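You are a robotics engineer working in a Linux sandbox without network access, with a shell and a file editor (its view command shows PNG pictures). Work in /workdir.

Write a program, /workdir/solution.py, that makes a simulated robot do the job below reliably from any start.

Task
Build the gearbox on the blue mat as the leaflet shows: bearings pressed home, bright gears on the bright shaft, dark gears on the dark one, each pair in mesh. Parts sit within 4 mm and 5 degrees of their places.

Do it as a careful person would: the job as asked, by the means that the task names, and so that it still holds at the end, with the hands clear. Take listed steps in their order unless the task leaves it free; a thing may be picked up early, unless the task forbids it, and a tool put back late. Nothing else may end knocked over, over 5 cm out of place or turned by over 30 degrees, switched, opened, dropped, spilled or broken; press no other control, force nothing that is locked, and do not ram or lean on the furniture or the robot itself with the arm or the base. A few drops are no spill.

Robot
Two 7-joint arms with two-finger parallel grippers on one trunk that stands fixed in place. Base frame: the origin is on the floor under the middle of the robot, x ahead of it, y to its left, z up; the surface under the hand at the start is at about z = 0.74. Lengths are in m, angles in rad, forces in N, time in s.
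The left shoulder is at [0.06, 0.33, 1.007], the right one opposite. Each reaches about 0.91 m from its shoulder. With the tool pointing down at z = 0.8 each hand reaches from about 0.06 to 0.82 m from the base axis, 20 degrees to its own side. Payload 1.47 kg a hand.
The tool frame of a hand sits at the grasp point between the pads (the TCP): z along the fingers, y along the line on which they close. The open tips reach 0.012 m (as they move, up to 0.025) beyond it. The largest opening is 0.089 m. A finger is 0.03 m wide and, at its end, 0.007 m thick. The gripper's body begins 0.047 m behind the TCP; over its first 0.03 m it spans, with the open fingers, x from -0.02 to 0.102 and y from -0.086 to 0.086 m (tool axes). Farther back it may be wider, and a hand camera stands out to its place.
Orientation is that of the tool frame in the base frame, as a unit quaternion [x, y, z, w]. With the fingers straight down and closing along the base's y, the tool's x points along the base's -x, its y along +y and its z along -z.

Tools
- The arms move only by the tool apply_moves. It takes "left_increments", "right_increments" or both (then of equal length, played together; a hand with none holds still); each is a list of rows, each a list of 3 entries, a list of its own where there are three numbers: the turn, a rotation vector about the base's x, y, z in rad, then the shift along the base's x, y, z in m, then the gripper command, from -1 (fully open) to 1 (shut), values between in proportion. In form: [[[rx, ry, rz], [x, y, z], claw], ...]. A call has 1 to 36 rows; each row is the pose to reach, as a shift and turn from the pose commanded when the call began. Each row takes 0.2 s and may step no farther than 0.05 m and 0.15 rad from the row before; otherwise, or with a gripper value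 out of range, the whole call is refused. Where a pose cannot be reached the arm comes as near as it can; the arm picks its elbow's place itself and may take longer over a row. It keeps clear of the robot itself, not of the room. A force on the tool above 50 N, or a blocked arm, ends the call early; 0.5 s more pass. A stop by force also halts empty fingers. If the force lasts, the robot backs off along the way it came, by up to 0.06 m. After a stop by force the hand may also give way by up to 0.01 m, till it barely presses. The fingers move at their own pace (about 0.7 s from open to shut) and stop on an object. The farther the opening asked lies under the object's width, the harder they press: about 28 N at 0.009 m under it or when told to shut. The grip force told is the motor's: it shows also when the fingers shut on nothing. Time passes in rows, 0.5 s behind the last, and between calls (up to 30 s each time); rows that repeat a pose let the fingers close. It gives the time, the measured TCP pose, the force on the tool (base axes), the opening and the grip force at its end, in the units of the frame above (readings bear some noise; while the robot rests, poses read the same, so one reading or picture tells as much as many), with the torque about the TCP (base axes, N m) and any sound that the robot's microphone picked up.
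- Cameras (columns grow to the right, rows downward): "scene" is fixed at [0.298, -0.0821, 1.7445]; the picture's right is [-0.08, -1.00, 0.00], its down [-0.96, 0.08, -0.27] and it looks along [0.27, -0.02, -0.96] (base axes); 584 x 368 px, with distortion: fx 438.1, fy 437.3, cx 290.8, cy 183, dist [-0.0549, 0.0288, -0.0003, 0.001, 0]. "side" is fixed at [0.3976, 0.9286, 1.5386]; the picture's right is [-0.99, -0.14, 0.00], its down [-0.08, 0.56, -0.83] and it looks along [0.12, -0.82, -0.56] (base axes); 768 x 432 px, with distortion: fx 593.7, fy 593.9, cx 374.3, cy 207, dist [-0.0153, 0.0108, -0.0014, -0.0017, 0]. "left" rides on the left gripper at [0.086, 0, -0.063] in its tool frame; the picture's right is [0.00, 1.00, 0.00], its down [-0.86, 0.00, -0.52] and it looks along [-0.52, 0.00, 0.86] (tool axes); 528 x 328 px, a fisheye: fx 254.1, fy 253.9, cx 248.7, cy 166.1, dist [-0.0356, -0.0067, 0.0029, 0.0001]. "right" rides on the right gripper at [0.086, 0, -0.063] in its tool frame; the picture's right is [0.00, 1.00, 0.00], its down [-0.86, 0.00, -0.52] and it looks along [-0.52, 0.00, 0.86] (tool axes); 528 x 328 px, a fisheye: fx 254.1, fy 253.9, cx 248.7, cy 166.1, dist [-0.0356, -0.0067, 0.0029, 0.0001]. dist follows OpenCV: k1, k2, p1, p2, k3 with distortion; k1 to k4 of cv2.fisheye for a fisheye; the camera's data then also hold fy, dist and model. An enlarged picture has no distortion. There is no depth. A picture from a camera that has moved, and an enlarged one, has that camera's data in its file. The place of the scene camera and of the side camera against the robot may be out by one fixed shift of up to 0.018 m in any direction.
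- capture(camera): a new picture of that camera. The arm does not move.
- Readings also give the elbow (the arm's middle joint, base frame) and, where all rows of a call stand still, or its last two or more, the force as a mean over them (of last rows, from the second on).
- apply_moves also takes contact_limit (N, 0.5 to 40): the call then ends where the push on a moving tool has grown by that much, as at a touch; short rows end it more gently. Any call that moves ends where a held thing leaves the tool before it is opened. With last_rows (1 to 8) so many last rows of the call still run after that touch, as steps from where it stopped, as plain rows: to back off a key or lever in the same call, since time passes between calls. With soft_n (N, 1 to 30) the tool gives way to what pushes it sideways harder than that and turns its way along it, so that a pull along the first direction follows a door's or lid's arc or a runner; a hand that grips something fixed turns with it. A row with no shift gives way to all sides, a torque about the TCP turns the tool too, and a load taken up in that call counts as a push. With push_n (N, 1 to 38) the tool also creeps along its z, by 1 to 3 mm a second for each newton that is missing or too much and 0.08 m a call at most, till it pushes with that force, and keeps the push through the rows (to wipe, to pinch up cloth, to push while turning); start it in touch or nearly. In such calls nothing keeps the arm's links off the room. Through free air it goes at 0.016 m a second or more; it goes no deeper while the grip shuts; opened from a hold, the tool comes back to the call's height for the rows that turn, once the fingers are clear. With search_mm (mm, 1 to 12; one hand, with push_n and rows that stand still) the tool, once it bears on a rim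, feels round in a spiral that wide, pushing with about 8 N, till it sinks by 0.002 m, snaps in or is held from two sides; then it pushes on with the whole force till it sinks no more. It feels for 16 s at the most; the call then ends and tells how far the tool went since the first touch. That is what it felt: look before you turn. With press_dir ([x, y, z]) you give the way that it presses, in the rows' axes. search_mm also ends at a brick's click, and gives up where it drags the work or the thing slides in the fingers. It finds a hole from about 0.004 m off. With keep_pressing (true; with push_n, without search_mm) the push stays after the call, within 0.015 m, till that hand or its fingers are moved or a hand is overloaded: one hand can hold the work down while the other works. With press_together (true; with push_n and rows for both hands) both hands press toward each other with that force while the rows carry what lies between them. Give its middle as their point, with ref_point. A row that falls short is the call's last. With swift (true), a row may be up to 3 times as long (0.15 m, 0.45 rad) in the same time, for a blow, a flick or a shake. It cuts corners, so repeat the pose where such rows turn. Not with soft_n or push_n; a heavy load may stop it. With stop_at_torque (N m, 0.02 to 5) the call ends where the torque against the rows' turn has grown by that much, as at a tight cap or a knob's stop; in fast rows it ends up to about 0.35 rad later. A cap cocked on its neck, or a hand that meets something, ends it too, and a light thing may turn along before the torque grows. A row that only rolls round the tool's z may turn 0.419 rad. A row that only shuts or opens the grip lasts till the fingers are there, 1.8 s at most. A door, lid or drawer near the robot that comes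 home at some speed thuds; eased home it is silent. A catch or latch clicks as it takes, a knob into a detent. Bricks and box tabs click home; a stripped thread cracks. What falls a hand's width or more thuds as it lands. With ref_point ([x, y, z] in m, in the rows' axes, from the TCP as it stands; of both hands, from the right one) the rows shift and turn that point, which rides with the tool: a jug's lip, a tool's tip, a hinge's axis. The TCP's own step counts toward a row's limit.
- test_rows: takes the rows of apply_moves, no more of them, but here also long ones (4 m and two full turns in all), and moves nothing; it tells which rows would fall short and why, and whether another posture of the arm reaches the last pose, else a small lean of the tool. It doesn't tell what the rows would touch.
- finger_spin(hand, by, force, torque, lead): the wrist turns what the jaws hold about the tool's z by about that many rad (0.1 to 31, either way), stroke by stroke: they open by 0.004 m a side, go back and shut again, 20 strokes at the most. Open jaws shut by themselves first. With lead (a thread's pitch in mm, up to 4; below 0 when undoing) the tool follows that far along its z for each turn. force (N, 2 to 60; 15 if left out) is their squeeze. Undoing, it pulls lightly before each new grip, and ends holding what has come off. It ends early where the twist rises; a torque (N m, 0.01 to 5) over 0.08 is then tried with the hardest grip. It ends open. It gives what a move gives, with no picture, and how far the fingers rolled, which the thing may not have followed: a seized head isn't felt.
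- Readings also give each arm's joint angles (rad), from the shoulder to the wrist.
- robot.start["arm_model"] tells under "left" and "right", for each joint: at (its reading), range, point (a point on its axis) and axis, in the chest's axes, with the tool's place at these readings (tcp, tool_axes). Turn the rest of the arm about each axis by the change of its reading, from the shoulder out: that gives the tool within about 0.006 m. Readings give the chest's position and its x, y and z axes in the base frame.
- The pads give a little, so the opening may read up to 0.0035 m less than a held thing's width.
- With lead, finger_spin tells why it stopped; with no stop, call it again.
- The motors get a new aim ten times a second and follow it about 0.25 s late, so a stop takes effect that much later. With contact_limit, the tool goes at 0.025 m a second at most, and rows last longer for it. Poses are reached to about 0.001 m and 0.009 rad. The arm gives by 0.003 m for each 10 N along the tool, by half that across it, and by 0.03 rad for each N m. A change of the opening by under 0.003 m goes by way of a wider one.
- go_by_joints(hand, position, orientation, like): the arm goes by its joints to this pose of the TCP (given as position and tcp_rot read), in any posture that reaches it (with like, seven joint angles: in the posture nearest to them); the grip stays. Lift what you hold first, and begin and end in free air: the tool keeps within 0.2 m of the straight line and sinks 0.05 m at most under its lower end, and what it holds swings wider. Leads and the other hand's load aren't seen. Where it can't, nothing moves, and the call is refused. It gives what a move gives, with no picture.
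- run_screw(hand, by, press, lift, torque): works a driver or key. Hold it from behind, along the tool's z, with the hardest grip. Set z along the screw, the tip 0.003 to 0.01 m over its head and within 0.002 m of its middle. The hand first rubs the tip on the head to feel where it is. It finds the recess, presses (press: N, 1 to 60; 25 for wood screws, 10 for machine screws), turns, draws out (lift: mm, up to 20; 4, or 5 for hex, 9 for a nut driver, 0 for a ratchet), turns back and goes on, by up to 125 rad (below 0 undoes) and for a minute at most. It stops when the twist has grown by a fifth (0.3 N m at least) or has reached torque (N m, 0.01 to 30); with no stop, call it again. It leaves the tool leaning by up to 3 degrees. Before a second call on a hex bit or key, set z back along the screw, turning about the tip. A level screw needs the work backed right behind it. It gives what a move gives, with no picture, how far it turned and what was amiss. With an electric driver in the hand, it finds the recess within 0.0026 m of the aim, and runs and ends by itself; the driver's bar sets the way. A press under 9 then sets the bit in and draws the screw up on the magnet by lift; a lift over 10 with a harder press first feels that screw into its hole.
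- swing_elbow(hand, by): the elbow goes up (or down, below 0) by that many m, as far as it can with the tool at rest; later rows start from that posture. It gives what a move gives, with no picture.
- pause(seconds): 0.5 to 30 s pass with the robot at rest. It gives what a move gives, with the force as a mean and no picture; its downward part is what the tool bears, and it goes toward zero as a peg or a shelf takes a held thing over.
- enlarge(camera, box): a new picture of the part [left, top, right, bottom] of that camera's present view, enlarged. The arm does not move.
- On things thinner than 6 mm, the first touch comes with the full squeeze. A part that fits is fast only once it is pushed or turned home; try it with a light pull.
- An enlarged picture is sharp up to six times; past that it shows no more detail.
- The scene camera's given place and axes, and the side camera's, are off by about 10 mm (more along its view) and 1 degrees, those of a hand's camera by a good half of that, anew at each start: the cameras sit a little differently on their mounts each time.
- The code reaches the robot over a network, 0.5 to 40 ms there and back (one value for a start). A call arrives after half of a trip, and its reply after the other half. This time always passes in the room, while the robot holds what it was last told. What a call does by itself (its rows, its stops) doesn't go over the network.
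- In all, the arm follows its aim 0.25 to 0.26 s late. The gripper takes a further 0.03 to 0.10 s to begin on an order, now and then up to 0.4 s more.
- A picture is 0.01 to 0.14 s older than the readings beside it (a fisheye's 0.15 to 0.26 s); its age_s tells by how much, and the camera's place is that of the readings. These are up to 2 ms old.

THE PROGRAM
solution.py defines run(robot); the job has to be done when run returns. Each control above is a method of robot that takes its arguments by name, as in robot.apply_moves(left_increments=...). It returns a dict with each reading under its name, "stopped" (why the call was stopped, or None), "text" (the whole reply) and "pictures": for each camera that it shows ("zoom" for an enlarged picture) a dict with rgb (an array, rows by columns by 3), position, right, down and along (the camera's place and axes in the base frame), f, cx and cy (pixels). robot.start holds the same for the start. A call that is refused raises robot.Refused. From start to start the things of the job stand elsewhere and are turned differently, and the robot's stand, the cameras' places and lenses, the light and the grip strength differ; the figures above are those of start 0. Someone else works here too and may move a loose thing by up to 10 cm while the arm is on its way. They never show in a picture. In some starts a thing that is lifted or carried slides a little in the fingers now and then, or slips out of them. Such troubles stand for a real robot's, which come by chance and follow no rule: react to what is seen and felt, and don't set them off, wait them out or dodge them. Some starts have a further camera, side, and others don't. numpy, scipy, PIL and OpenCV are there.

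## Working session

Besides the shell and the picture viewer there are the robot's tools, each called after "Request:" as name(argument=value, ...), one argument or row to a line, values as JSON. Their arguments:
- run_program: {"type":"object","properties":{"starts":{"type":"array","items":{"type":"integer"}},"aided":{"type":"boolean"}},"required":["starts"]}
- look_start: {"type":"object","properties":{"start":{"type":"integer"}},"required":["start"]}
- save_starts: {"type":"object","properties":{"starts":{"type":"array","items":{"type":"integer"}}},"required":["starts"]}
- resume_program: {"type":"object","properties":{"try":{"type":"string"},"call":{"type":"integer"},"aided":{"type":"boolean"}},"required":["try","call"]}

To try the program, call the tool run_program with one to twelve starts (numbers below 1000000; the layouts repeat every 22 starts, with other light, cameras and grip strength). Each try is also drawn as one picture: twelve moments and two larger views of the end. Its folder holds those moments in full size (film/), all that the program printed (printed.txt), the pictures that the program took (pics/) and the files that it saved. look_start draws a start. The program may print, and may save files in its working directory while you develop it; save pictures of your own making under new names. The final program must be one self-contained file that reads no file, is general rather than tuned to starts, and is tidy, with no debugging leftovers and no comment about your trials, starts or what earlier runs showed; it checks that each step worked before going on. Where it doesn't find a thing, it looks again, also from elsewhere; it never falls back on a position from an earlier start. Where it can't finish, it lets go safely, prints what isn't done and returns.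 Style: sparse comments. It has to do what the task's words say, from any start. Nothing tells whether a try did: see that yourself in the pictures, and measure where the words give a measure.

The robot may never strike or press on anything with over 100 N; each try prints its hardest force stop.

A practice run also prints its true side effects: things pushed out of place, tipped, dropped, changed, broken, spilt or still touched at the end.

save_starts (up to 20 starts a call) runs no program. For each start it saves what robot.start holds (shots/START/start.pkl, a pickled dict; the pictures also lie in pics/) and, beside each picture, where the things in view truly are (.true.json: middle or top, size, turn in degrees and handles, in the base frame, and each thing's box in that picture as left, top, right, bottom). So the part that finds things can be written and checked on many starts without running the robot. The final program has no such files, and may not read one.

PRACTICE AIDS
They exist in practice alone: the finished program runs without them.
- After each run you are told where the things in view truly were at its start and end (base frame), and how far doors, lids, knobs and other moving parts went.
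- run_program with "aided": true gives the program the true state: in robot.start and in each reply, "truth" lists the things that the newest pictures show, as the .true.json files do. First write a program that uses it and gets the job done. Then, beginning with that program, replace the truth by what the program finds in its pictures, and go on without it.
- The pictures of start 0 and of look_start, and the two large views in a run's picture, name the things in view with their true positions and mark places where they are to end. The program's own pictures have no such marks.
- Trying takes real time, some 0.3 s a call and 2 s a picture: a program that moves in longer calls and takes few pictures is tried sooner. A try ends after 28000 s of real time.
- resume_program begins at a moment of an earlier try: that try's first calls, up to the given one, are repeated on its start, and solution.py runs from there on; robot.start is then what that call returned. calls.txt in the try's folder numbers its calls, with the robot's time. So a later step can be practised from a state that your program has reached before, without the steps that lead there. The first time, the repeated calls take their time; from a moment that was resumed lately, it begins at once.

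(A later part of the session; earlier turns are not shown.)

```bash
cd /workdir; cat src/plan.py
```

```text
YAWS = around(48)
RELEASE = 0.0045
MOST_LEAN = 1.15
DRAG_SHARES = np.linspace(0.2, 1, 5)[:, None]


@dataclass
class Stroke:
    """A pose that the tool goes straight down to from rise above it, where the arm has these joints."""
    cost: float
    position: np.ndarray
    rotation: np.ndarray
    joints: np.ndarray
    rise: float
    opening: float
    held: Part
    target: Part
    drop: float = 0.0


@dataclass
class Plan:
    cost: float
    arm: Arm
    part: Part
    width: float
    pick: Stroke
    way_out: np.ndarray
    place: Stroke


def pitch_of(held):
    return math.atan2(-held.axis[0], -held.axis[2])


def in_hand(kind, pitch, pad, height, depth=0.0):
    """The part in the tool frame, with a point of the pads at that height (mm) and depth past its axis."""
    axis, past = np.array([-math.sin(pitch), 0, -math.cos(pitch)]), np.sign(pitch) * np.array([-math.cos(pitch), 0, math.sin(pitch)])
    return Part(kind, pad - (height * axis + depth * past) * MM, axis)


def end_holds(kind):
    """Holds from the top end: their cost, width and the part in the tool frame."""
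    for (rank, (radius, bite)), pitch, shift in itertools.product(enumerate(kind.holds), (0, 0.12, 0.25, 0.4, 0.55, 0.7), (0, 4, -4, 8, -8, 11, -11)):
        for sign in (1, -1) if pitch else (1,):
            pad = np.array([sign * shift * MM, 0, tip_length(2 * radius * MM)])
            yield 0.3 * rank + 0.006 * shift ** 2 + 3 * max(pitch - 0.3, 0) * (not kind.slender), 2 * radius * MM, in_hand(kind, sign * pitch, pad, bite)


def side_holds(kind):
    """Holds from the side with a corner of the pads, for a part that lies; best where they grip a long line near its middle."""
    radius = kind.holds[0][0]
    _, low, top = min(kind.cylinders(), key=lambda cylinder: abs(cylinder[0] - radius))
    depths = (0.55 * radius, 0.8 * radius) if kind.slender else (3, 6)
    for pitch, depth, corner in itertools.product((0.55, 0.7, 0.85, 1.0, 1.2, 1.57), depths, np.arange(top + 9, low, -6 if kind.long else -3)):
        first, last = max(corner - min(depth * math.tan(pitch), 28), low), min(corner + depth / math.tan(pitch), top)
        if last - first < 6 or (radius < kind.radius - 1 and corner - 28 * math.sin(pitch) < low + 2):
            continue
        cost = 0.4 + 0.1 * max(12 - last + first, 0) + 0.3 * max(abs(first + last - kind.height) / 2 - 4, 0) / (last - first)
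        for sign in (1, -1):
            pad = np.array([-sign * 0.014, 0, tip_length(2 * radius * MM)])
            yield cost + 0.5 * (sign < 0), 2 * radius * MM, in_hand(kind, sign * pitch, pad, corner, depth)


def grips(part):
    """Ways to take a part, the best first: cost, width, opening, the part in the tool frame and the part the same way up."""
    holds = list(end_holds(part.kind)) + ([] if part.axis[2] > 0.95 else list(side_holds(part.kind)))
    ends = [part] if part.kind.long or part.upright else [part, part.flipped()]
    return sorted(((cost + 0.5 * fine ** 2, width, width + margin, held, end) for cost, width, held in holds for end in ends
                   for fine, margin in enumerate((0.01, 0.0055, 0.0035))), key=lambda grip: grip[0])


def hand_rotations(axis, pitch, most_roll):
    """The rotations of a hand at that pitch to an axis, as far as it points down and closes nearly level."""
    rotations = frame_of(axis) @ hand_rotation(YAWS + math.atan2(axis[1], axis[0]), pitch)
    return rotations[(abs(rotations[:, 2, 1]) <= most_roll) & (rotations[:, 2, 2] < -math.cos(MOST_LEAN))]


def awkwardness(rotations):
    return 0.8 * np.arccos(np.minimum(-rotations[:, 2, 2], 1)) + 3 * abs(rotations[:, 2, 1])


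def clearances(bench, positions, rotations, hand, offsets, without=None):
    """For each pose and each offset from it: the least gap between the hand and anything else."""
    centres = placed(hand, positions, rotations)[:, None] + offsets[:, None]
    return (bench.gap(centres, without) - hand[:, 3] - 0.002 * (hand[:, 3] > 0)).min(-1)


def tightness(gaps):
    return 2.5 * np.clip(1 - gaps / 0.005, 0, 1) ** 2


def needed_rise(bench, part, hand, position, rotation):
    """How far the hand has to rise to clear the part, and to bring the part clear of the case."""
    heights, tips = part.skin()[:, 2], placed(hand[:7], position, rotation)[:, 2].min()
    return max(0.05, heights.max() + 0.018 - tips, bench.skyline(part.centre) + 0.026 - heights.min())


def best_stroke(arm, costs, positions, rotations, hand, targets, limit):
    """The cheapest of these poses that the arm can work at: its cost, index, posture and rise; or None."""
    best = None
    for index in np.argsort(costs):
        if costs[index] >= limit:
            break
        rise = needed_rise(arm.bench, targets[index], hand, positions[index], rotations[index])
        joints, cost = arm.stroke(positions[index], rotations[index], rise)
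        if costs[index] + 0.6 * cost < limit:
            limit = costs[index] + 0.6 * cost
            best = limit, index, joints, rise
    return best


def plan_place(arm, held, width, targets, most_drop, limit=12.0, near=None):
    """How to lower a held part to one of the targets (cost, part); it may have to be let go up to most_drop above."""
    poses = [(cost, target, rotation) for cost, target in targets if cost < limit for rotation in hand_rotations(target.axis, pitch_of(held), 0.01)]
    if not poses:
        return None
    costs, targets, rotations = zip(*poses)
    rotations = np.array(rotations)
    positions = np.array([target.foot for target in targets]) - rotations @ held.foot
    hand = np.concatenate([hand_balls(width + RELEASE), hand_balls(width)[:42]])
    heights = np.array([0, 1.5, 3, 4.5, 6, 7.5, 9, 11, 14, 20, 30, 45, 65, 90]) * MM
    gaps = np.minimum.accumulate(clearances(arm.bench, positions, rotations, hand, heights[:, None] * UP)[:, ::-1], 1)[:, ::-1]
    options = np.where((gaps[:, :7] > 0.0006) & (heights[:7] <= most_drop), heights[:7] * 120 + 0.5 * tightness(gaps[:, 3:10]), np.inf)
    costs = costs + options.min(1) + awkwardness(rotations)
    if near is not None:
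        costs += 0.08 * norm(rotations[..., 0] - near[:, 0])
    best = best_stroke(arm, costs, positions, rotations, hand, targets, limit)
    if best is None:
        return None
    cost, index, joints, rise = best
    return Stroke(cost, positions[index], rotations[index], joints, rise, width + RELEASE, held, targets[index], heights[options[index].argmin()])


def way_out(bench, part):
    """The sideways shift that frees a part from under an overhang before it is lifted."""
    if part.upright and (part.kind.long or bench.in_case(part.centre)):
        return np.zeros(3)
    skin = part.skin() + 0.002 * UP
    shifts = np.concatenate([np.zeros((1, 3))] + [length * heading(around(12)) for length in (0.003, 0.007, 0.012, 0.02)])

    def worst_gap(offsets):
        return min(bench.solid_gap(skin + offsets[:, None], part).min(), 0.0015)

    start = worst_gap(np.zeros((1, 3)))
    merits = [worst_gap(shift + np.arange(0, 0.04, 0.004)[:, None] * UP) + min(worst_gap(shift[None] / 2) - start, 0) for shift in shifts]
    return shifts[np.argmax(merits - 0.1 * norm(shifts))]


def plan_move(arm, part, targets, most_drop, limit, failed=()):
    """The best way for an arm to take a part and bring it to one of the targets, unlike the failed rotations; or None."""
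    bench, best, places = arm.bench, None, {}
    out = way_out(bench, part)
    path = np.array([0, 0.005, 0.018, 0.032, 0.05])[:, None] * UP
    path = np.concatenate([path, path[1:] + out]) if out.any() else path
    for base, width, opening, held, end in grips(part):
        if base >= limit:
            break
        rotations = hand_rotations(end.axis, pitch_of(held), 0.4)
        positions = end.foot - rotations @ held.foot
        hand = np.concatenate([hand_balls(opening), hand_balls(width)[:42]])
        costs = base + awkwardness(rotations)
        fit = (costs < limit) & arm.kinematics.in_reach(positions, rotations)
        fit &= placed(hand[:7], positions, rotations)[..., 2].min(1, initial=np.inf) > bench.case.pose[2] + 0.0007
        if not fit.any() or places.get(held, True) is None or (held.gap(hand[:, :3]) - hand[:, 3]).min() < -0.0005:
            continue
        for balls in (hand[:42:3], hand):
            fit[fit] = clearances(bench, positions[fit], rotations[fit], balls, path[:1], part)[:, 0] > 0.0007
        positions, rotations, costs = positions[fit], rotations[fit], costs[fit]
        gaps = clearances(bench, positions, rotations, hand, path[1:], part).min(1)
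        costs = np.where(gaps > 0.0007, costs + tightness(gaps), np.inf)
        if costs.min(initial=np.inf) >= limit:
            continue
        eyes = positions + 0.05 * UP + rotations @ CAMERA_PLACE
        costs += 0.8 * bench.hidden(end.ring(*part.kind.marks[0], 6)[0][:, None], eyes, part).mean(0)
        costs += 0.05 * norm(rotations[..., 0] - arm.rotation[:, 0])
        costs += sum(1.5 * np.exp(-((rotations - other) ** 2).sum((1, 2)) / 0.3) for other in failed)
        pick = best_stroke(arm, costs, positions, rotations, hand, [part] * len(costs), limit)
        if pick is None:
            continue
        cost, index, joints, rise = pick
        if held not in places:
            places[held] = plan_place(arm, held, width, targets, most_drop, limit - base, rotations[index])
        place = places[held]
        if place and cost + place.cost < limit:
            pick = Stroke(cost, positions[index], rotations[index], joints, rise, opening, held, end)
            best = Plan(cost + place.cost, arm, part, width, pick, out, place)
            limit = best.cost - 0.25
    return best


def openness(bench, part, shifts):
    """From 0 to 3 for each shift of a part: how much room it has round it, low down and higher up."""
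    skin = part.skin()
    footprint = skin * [1, 1, 0] + skin[:, 2].min() * UP + shifts[:, None]
    return sum(np.minimum(bench.gap(footprint + rise * UP, part).min(1) / rise, 1) for rise in (0.02, 0.04, 0.08))


def drag_shifts(bench, part, shoulder):
    """The finger tips' shifts that give a part more room, the best first: the gain, the shift, and the part's own shift."""
    kind = part.kind
    lengths = (0.008,) if kind.slender and part.upright else (0.009, 0.018, 0.03, 0.042)
    shifts = np.concatenate([np.zeros((1, 3))] + [length * heading(around(24)) for length in lengths])
    moves = (shifts - np.outer(shifts @ part.axis, part.axis)) / 2 if kind.slender and not part.upright else shifts
    scrapes = bench.solid_gap(part.skin() + 0.002 * UP + (moves[:, None] * DRAG_SHARES)[:, :, None], part).min((1, 2))
    gains = openness(bench, part, moves) + 500 * np.minimum(scrapes, 0.0015) + 4 * moves @ unit(shoulder - part.centre) - 3 * norm(shifts)
    return [(gains[index] - gains[0], shifts[index], moves[index]) for index in np.argsort(-gains) if gains[index] > gains[0] + 0.05]


def touches(part):
    """Poses of the shut hand with its tips on a part: their positions and rotations, and the point of the tips that touches."""
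    leans = turn_of([lean * way for lean in (0.3, 0.6) for way in heading(around(8))])
    rotations = np.concatenate([hand_rotation(YAWS), *(leans[:, None] @ hand_rotation(YAWS[::3]))])
    pads = np.array([(x, y, tip_length(0.0)) for x in (-0.011, -0.007, 0, 0.007, 0.011) for y in (-0.0045, -0.002, 0, 0.002, 0.0045)])
    heights = rotations[:, 2] @ pads.T
    turns, points = np.nonzero(heights < heights.min(1, keepdims=True) + 0.0003)
    top = part.at(part.kind.height) if part.upright else part.centre + min(part.kind.holds[0][0] * MM, np.ptp(part.skin()[:, 2]) / 2) * UP
    return top - np.einsum("nij,nj->ni", rotations[turns], pads[points]), rotations[turns], pads[points]


def plan_drag(arm, part, failed):
    """Where to set the shut finger tips on a part, and their shift that slides or rolls it into the open; or None."""
    bench, hand, best, limit = arm.bench, hand_balls(0.0), None, 8.0
    positions, rotations, pads = touches(part)
    gaps = clearances(bench, positions, rotations, hand, np.array([0, 0.006, 0.014, 0.03, 0.05])[:, None] * UP, part).min(1)
    costs = 0.5 * np.arccos(np.minimum(-rotations[:, 2, 2], 1)) + tightness(gaps) + norm(pads[:, :2] * [10, 40])
    costs += sum(np.exp(-((rotations - other) ** 2).sum((1, 2)) / 0.1) for other in failed)
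    costs[(gaps < 0.001) | ~arm.kinematics.in_reach(positions, rotations)] = np.inf
    for gain, shift, move in drag_shifts(bench, part, arm.kinematics.points[0]):
        trail = part.kind.slender * (0.006 * unit(shift) if part.upright else move)
        backed = (abs(pads - trail @ rotations - [0, 0, tip_length(0.0)]) < [0.0135, 0.006, 0.001]).all(1)
        totals = np.where(backed, costs + 0.5 / gain, np.inf)
        if (fit := totals < limit).any():
            gaps = clearances(bench, positions[fit], rotations[fit], hand, DRAG_SHARES * shift, part).min(1)
            totals[fit] += np.where(gaps > 0.001, 0.5 * tightness(gaps), np.inf)
        if found := best_stroke(arm, totals, positions, rotations, hand, [part] * len(totals), limit):
            limit, index, joints, rise = found
            best = Stroke(limit, positions[index], rotations[index], joints, rise, 0.0, None, part.moved(0.8 * move)), shift
    return best
```

```bash
cd /workdir; cat src/job.py
```

```text
@dataclass(frozen=True)
class Step:
    """One part's place in mm: its foot when home, where it enters, and how far it may sink by itself."""
    kind: Kind
    place: tuple
    foot: float
    mouth: float
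    drop: float


def gear_pair(level):
    return [Step(BRIGHT_GEARS[level], BRIGHT_SEAT, 45 + 12 * level, 124, 9), Step(DARK_GEARS[level], DARK_SEAT, 45 + 12 * level, 114, 9)]


STEPS = [Step(BEARING, BRIGHT_SEAT, 32, 38, 7.5), Step(BEARING, DARK_SEAT, 32, 38, 7.5),
         Step(BRIGHT_SHAFT, BRIGHT_SEAT, 22, 42, 3), Step(DARK_SHAFT, DARK_SEAT, 22, 42, 3), Step(SPINDLE, SPINDLE_HOLE, 22, 38, 6),
         *gear_pair(0), Step(PINION, SPINDLE_HOLE, 45, 84, 9), *gear_pair(1), *gear_pair(2), *gear_pair(3),
         Step(COLLAR, BRIGHT_SEAT, 93, 124, 6), Step(COLLAR, DARK_SEAT, 93, 114, 6), Step(DRUM, DRUM_HOLE, 22, 38, 6),
         *(Step(DOWEL, hole, 45, RIM, 4.5) for hole in DOWEL_HOLES)]
PECKS = ((0, 0), (0, 0), (1, 0), (-1, 0), (0, 0.5), (0, -0.5), (1, 0.5), (-1, -0.5), (2, 0), (-2, 0), (0, 0), (1, -0.5), (-1, 0.5), (0, 1), (0, -1), (3, 0), (-3, 0))


def between_pads(part):
    """A part in the tool frame, centred and squared as the fingers hold it."""
    part = replace(part, foot=part.foot * [1, 0, 1], axis=unit(part.axis * [1, 0, 1]))
    return part.flipped() if part.axis[2] > 0 and not part.kind.long else part


class Job(Scout):
    def __init__(self, robot):
        super().__init__(robot)
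        self.todo = list(STEPS)
        self.let_go = None  # where the last part left the fingers

    def home(self, step):
        return Part(step.kind, self.bench.case.spot(step.place, step.foot), UP)

    # ---- choosing how to move a part

    def relay(self, part, best=None):
        """The better of best and the plans that put the part down where it can be taken well."""
        rests = [(cost, rest) for cost, rest in self.bench.rests(part)
                 if norm(rest.centre - part.centre) > 0.02 or norm(rest.axis - part.axis) > 0.5]
        for arm, penalty in ((self.right, 2.0), (self.left, 3.0)):
            plan = plan_move(arm, part, rests, 0.003, (best.cost if best else 14.0) - penalty, self.failed_at(part))
            best = replace(plan, cost=plan.cost + penalty) if plan else best
        return best

    def plan(self, part, step):
        """Straight to its place if that can be done well, else by way of a rest; else a neighbour out of the way."""
        best = self.relay(part, plan_move(self.right, part, [(0, self.home(step))], step.drop * MM, 8.0, self.failed_at(part)))
        for other in sorted(self.bench.loose, key=lambda each: each.gap(part.skin()).min()):
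            if best is None and other is not part and other.sure and other.gap(part.skin()).min() < 0.04:
                best = self.relay(other)
        return best

    # ---- taking and carrying

    def load_look(self, arm, guess, picture=None, freedom=1.0):
        """The held part as the hand's camera shows it, in the tool frame."""
        kind = guess.kind
        picture = picture or arm.picture(guess.carried(*arm.pose()).centre, 0.01 + max(0.0005 * kind.height, 0.001 * kind.radius))
        position, rotation = picture.tool()
        fit = fit_shape(self.bench, guess.carried(position, rotation), [picture], freedom * ways_in_fingers(rotation), span=0.003 * freedom, close=True)
        return (replace(fit.relative(position, rotation), sights=fit.sights) if fit else replace(guess, sights=((0, picture.eye),))), picture

    def approach(self, arm, stroke, part):
        """Brings the hand over a part; gives how far the part is then seen from where it was thought to be."""
        self.use(arm).set_opening(stroke.opening)
        self.examined, self.recent = None, []
        arm.hover(stroke)
        picture = arm.picture(part.centre, 0.03 + 0.0005 * part.kind.height)
        flat, tall = part.upright and not part.kind.long, part.upright and part.kind.long
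        found = fit_shape(self.bench, part.moved(np.median(self.bench.lifts) * UP), [picture], ways_on_table(part), part, 0.004 * flat)
        trace("hover", found, found and (found.centre - part.centre) * 1e3)
        if found and found.score < (0.25 if part.upright else 0.1):
            self.failures.append((part, stroke.rotation))
            self.lose(part)
            raise Trouble("it is not where it was seen")
        return (found.centre - part.centre) * ([0.5, 0.5, 1] if tall else 1) if found and found.score > 0.25 else np.zeros(3)

    def drag(self, part):
        """Draws a part that can't be taken where it is into the open, with the finger tips on top of it."""
        for arm in (self.right, self.left):
            if plan := plan_drag(arm, part, self.failed_at(part)):
                break
        else:
            self.failures += [(part, np.zeros((3, 3)))] * 2
            raise Trouble("there is no room to take hold of it")
        stroke, shift = plan
        down = stroke.position + self.approach(arm, stroke, part) - arm.pose()[0]
        self.failures.append((part, stroke.rotation))
        if not arm.slide(at_height(down, 0), (down[2] + 0.004) * UP, (-0.008 * UP, 0.001), contact_limit=2):
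            self.lose(part)
        elif arm.pose()[0][2] < stroke.position[2] + (0.002 if part.upright else 0.008):
            arm.slide((-0.0017 * UP, 0.001), (shift, 0.0015), contact_limit=12)
            self.bench.loose[self.bench.loose.index(part)] = stroke.target
        trace("dragged", stroke, shift * 1e3, (arm.read("position") - stroke.position) * 1e3, arm.read("ft_force"))
        arm.back_to_hover((0.004 * UP, 0.001))

    def pick(self, plan):
        arm, stroke, part = plan.arm, plan.pick, plan.part
        moved = self.approach(arm, stroke, part)
        shift = stroke.position + moved - arm.pose()[0]
        trace("joints", arm.read("joint angles") - stroke.joints, arm.kinematics.slid(arm.read("joint angles")[None], shift)[0])
        if arm.slide(at_height(shift, 0), shift[2] * UP, contact_limit=6) and arm.pose()[0][2] > stroke.position[2] + 0.0025:
            self.failures.append((part, stroke.rotation))
            raise Trouble("the fingers met something on the way down")
        arm.make_good()
        arm.set_opening(max(plan.width - 0.01, 0))
        width = float(arm.read("grip_width"))
        trace("gripped", width * 1e3, plan.width * 1e3, arm.read("ft_force"), arm.read("joint angles"))
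        if not -0.0035 < width - plan.width < 0.002:
            arm.set_opening(stroke.opening)
            self.failures.append((part, stroke.rotation))
            raise Trouble("the fingers did not close on it")
        self.bench.loose.remove(part)
        arm.held, arm.width = stroke.held, plan.width
        arm.held_look, picture = self.load_look(arm, stroke.held)
        arm.held = between_pads(stroke.target.moved(moved).relative(*picture.tool()))
        trace("held", (arm.held.centre - stroke.held.centre) * 1e3, "look", arm.held_look.score, (arm.held_look.centre - arm.held.centre) * 1e3, math.degrees(pitch_of(arm.held_look) - pitch_of(arm.held)))
        if arm.back_to_hover((0.002 * UP, 0.002), (plan.way_out, 0.004), (0.004 * UP, 0.002)):
            raise Trouble("it slipped in the fingers")

    def check_load(self, arm):
        """Corrects how the part sits in the fingers, by what has changed since it was gripped."""
        if not arm.pinches():
            raise Trouble("it slipped out of the fingers")
        before = arm.held_look
        now, picture = self.load_look(arm, before)
        same = self.load_look(arm, before, picture, 0)[0]
        trace("load", before.score, same.score, now.score, (now.centre - before.centre) * 1e3, math.degrees(pitch_of(now) - pitch_of(before)))
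        if same.score > max(0.7 * before.score, now.score - 0.08, 0.3):
            return
        if now.score < max(0.9 * before.score, 0.4):
            rough = slipped_pose(self.bench, before.carried(*arm.pose()), arm.picture())
            other = rough and self.load_look(arm, rough.relative(*arm.pose()))[0]
            trace("slipped", rough, other and other.score, other and (other.centre - before.centre) * 1e3, other and math.degrees(pitch_of(other) - pitch_of(before)))
            now = other if other and other.score > now.score + 0.05 else now
        if now.score > max(same.score + 0.08, 0.25):
            slight = norm(now.axis - before.axis) < 0.15
            arm.held = between_pads(arm.held.moved(now.centre - before.centre, np.cross(before.axis, now.axis)) if slight else now)
            arm.held_look = now

    def bring(self, arm, stroke, targets, most_drop):
        """Carries the part to above one of the targets, anew whenever it has shifted in the fingers."""
        for _ in range(4):
            if stroke is None or arm.held.differs(stroke.held):
                stroke = plan_place(arm, arm.held, arm.width, targets, most_drop, near=arm.rotation)
                trace("replanned", stroke, stroke and stroke.target)
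                if stroke is None:
                    raise Trouble("it sits badly in the fingers")
            arm.hover(stroke)
            self.check_load(arm)
            if not arm.held.differs(stroke.held):
                return stroke
        raise Trouble("it does not stay put in the fingers")

    def lower(self, arm, goal, mouth, force):
        """Lowers the held part's foot to goal, slowly where it enters; gives how far it stopped short."""
        shift = goal - arm.load().foot
        free = float(np.clip(arm.load().foot[2] - mouth - 0.002, 0, max(-shift[2], 0)))
        slow = min(0.005, -shift[2] - free)
        arm.slide(at_height(shift, 0), -free * UP, (-slow * UP, 0.001), (shift[2] + free + slow) * UP, contact_limit=force)
        trace("lowered", bool(arm.reply["stopped"]), (arm.load().foot[2] - goal[2]) * 1e3, arm.read("ft_force") @ arm.rotation, (arm.read("position") - arm.pose()[0]) * 1e3)
        if not arm.pinches():
            raise Trouble("it slipped out of the fingers")
        return arm.load().foot[2] - goal[2]

    def release(self, arm):
        self.let_go = arm.load()
        arm.set_opening(arm.width + RELEASE)
        arm.held = None
        arm.back_to_hover((0.004 * UP, 0.002))

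    def put_down(self, arm, stroke=None):
        rests = self.bench.rests(arm.load())
        rest = self.bring(arm, stroke, rests, 0.003 if stroke else 0.009).target
        self.lower(arm, rest.foot - 0.002 * UP, rest.foot[2] + 0.002, 3)
        self.release(arm)
        if rest.upright or not rest.kind.slender:
            rest = Part(rest.kind, at_height(rest.centre, self.bench.case.pose[2]), UP)
        self.bench.loose.append(replace(rest, sights=((0.5, rest.foot + UP),) * 2))

    def put_down_here(self, arm):
        """The last resort: lowers the load straight down till it bears on something."""
        arm.hover_height = arm.position[2]
        arm.slide((TABLE - 0.003 - arm.load().skin()[:, 2].min()) * UP, contact_limit=3)
        self.release(arm)
        self.lose(self.let_go)

    # ---- fitting

    def insert(self, arm, stroke, step):
        """Lowers the held part into its place; where it lands on the edge, looks again and tries a little to the side."""
        home, mouth = self.home(step), self.bench.case.spot(step.place, step.mouth)[2]
        stride = 0.0007 if step.kind is DOWEL else 0.0013 if step.kind.slender else 0.002
        offset, closing = None, arm.rotation[:, 1]
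        arm.slide(min(mouth + 0.01 - arm.load().foot[2], 0) * UP, contact_limit=5)
        for ahead, aside in PECKS:
            picture = arm.picture(at_height(home.foot, max(mouth, home.foot[2] + 0.02)), 0.085)
            offset = case_offset(self.bench, picture, home.foot, arm.load(), offset)
            aim = stride * ahead * np.cross(closing, UP) + (stride * aside - arm.held_look.centre[1]) * closing
            goal = home.foot + offset + aim + (stroke.drop or -0.0007) * UP
            edge = mouth + offset[2]
            short = self.lower(arm, goal, edge, 3 if step.kind is DOWEL else 5)
            if short > 0.0025 and arm.load().foot[2] < edge - 0.002:
                if step.kind.teeth and short < 0.011:
                    self.twist(arm)
                short = self.lower(arm, at_height(arm.load().foot, goal[2]), math.inf, 8)
            if short < 0.0025 or arm.load().foot[2] < edge - 0.007:
                return True
            arm.slide(max(edge + 0.002 - arm.load().foot[2], 0.002) * UP)
            self.check_load(arm)
            if norm(arm.held.axis - stroke.held.axis) > 0.04:
                break
        arm.back_to_hover()
        return False

    def twist(self, arm):
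        """Turns a gear to and fro on its shaft, so that its teeth find their way between those of its mate."""
        swing = 0.5 * math.pi / arm.held.kind.teeth
        turns = [angle * swing * UP for angle in (0.5, 1, 0.5, 0, -0.5, -1, -0.5, 0)]
        arm.send([(turn, -0.0003 * row * UP) for row, turn in enumerate(turns, 1)], ref_point=(arm.load().foot - arm.pose()[0]).tolist())
        trace("twisted", arm.read("ft_force"))

    def press(self, part):
        """Presses a part down with the finger tips, astride the shaft if it is on one."""
        arm, top = self.use(self.right), part.at(part.kind.height)
        opening = 0.017 if part.kind.teeth or part.kind is COLLAR else 0.0
        tips = Part(DOWEL, np.array([0, 0, tip_length(opening) + 0.002]), -UP)
        stroke = plan_place(arm, tips, opening, [(0, Part(DOWEL, top, UP))], 0, near=arm.rotation)
        if stroke is None:
            raise Trouble("there is no room to press")
        arm.set_opening(opening)
        arm.hover(stroke)
        shift = stroke.position + case_offset(self.bench, arm.picture(top, 0.085), top) - arm.pose()[0]
        if not arm.slide(at_height(shift, 0), (shift[2] + 0.004) * UP, contact_limit=8):
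            arm.slide((-(0.014 if opening == 0 else 0.02) * UP, 0.002), contact_limit=14)
        trace("pressed", (arm.read("position")[2] - stroke.position[2]) * 1e3, arm.read("ft_force"), arm.heard)
        arm.back_to_hover()

    def seated_part(self, step):
        """The step's part as seen at or over its place, from where the hand is or else from other sides; or None."""
        home, eyes, most = self.home(step), [], (step.mouth - step.foot + 1) * MM
        top = home.at(step.kind.height)
        for view in range(not self.right.hover_height, 4):
            picture = self.look(top, 0.09, 0.2, eyes) if view else self.right.picture(top, 0.085)
            if picture:
                eyes.append(picture.eye)
                if part := seen_above(self.bench, home, picture, most):
                    self.earlier = self.earlier[:5] + self.earlier[5:][-2:] + [picture]
                    return part
        return None

    def seat(self, step):
        """Makes sure that a part which has been let go sits at its place, pressing it where needed."""
        home, snaps = self.home(step), self.right.heard.count("snap")
        for presses in range(4):
            part = self.seated_part(step)
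            if part is None:
                self.lose(home)
                raise Trouble("it is not at its place")
            high = part.foot[2] - home.foot[2]
            if high < 0.0025 and (step.kind is not BEARING or self.right.heard.count("snap") > snaps or (presses > 1 and high < 0.001)):
                return
            if presses < 3:
                self.press(part)
        self.bench.loose.append(replace(part, sights=((0.6, part.foot + UP),) * 2))
        raise Trouble("it does not sit down")

    def secure_bearings(self):
        """Presses the bearings home again, through their shafts, if one has been heard to come loose."""
        for _ in range(2):
            heard = self.right.heard + self.left.heard
            bearings = [part for part in self.bench.fitted if part.kind is BEARING]
            if "pop" in heard and heard.count("snap") - heard.count("pop") < len(bearings):
                for bearing in bearings:
                    stack = [part for part in self.bench.fitted if norm((part.foot - bearing.foot)[:2]) < 0.001]
                    self.press(max(stack, key=lambda part: part.kind.height))

    def attempt(self, step):
        """Moves the step's part once: to its place (True), or to where it can be taken better."""
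        home, let_go, self.let_go = self.home(step), self.let_go, None
        if let_go is None or let_go.kind != step.kind or norm((let_go.centre - home.centre)[:2]) > 0.015:
            self.find_lost()
            part = self.fresh_part(step.kind, home.foot)
            plan = self.plan(part, step)
            trace("plan", part, plan)
            if plan is None:
                self.drag(part)
                return False
            self.pick(plan)
            arm, stroke = plan.arm, plan.place
            if stroke.target.differs(home):
                self.put_down(arm, stroke)
                return False
            for retry in (True, False):
                stroke = self.bring(arm, stroke, [(0, home)], step.drop * MM)
                if self.insert(arm, stroke, step):
                    break
                if not retry:
                    raise Trouble("it would not go in")
            self.release(arm)
        self.let_go = None
        self.seat(step)
        return True

    def free_hands(self):
        """Brings the hands clear and empty after a trouble."""
        for arm in (self.right, self.left):
            for _ in range(4):
                try:
                    if arm.held is not None:
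                        arm.slide(np.zeros(3))
                    if arm.held is not None and not arm.pinches():
                        self.let_go, arm.held = arm.load(), None
                        self.lose(self.let_go)
                    if arm.back_to_hover():
                        continue
                    if arm.held is not None:
                        self.check_load(arm)
                        self.put_down(arm)
                    break
                except Trouble as trouble:
                    print(f"While putting a part down: {trouble}.")
            if arm.held is not None:
                self.put_down_here(arm)

    def fit(self, step):
        self.wanted = [each.kind for each in self.todo]
        self.searches_left = 3
        for _ in range(14):
            trace("STEP", step.kind.name, _)
            try:
                if self.attempt(step):
                    self.bench.fitted.append(self.home(step))
                    return
            except Trouble as trouble:
                print(f"The {step.kind.name}: {trouble}.")
                self.free_hands()
            if not self.searches_left:
                break
        raise Trouble(f"the {step.kind.name} could not be fitted")

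    def build(self):
        self.survey()
        while self.todo:
            self.fit(self.todo[0])
            self.todo.pop(0)
            self.secure_bearings()


def run(robot):
    job = Job(robot)
    try:
        job.build()
        print("The gearbox is built.")
    except (Trouble, robot.Refused) as trouble:
        print(f"Stopped: {trouble}. Not fitted: {', '.join(step.kind.name for step in job.todo) or 'nothing'}.")
    try:
        job.free_hands()
        job.park(job.right)
        job.park(job.left)
    except (Trouble, robot.Refused) as trouble:
        print(f"The hands could not be withdrawn: {trouble}.")
```

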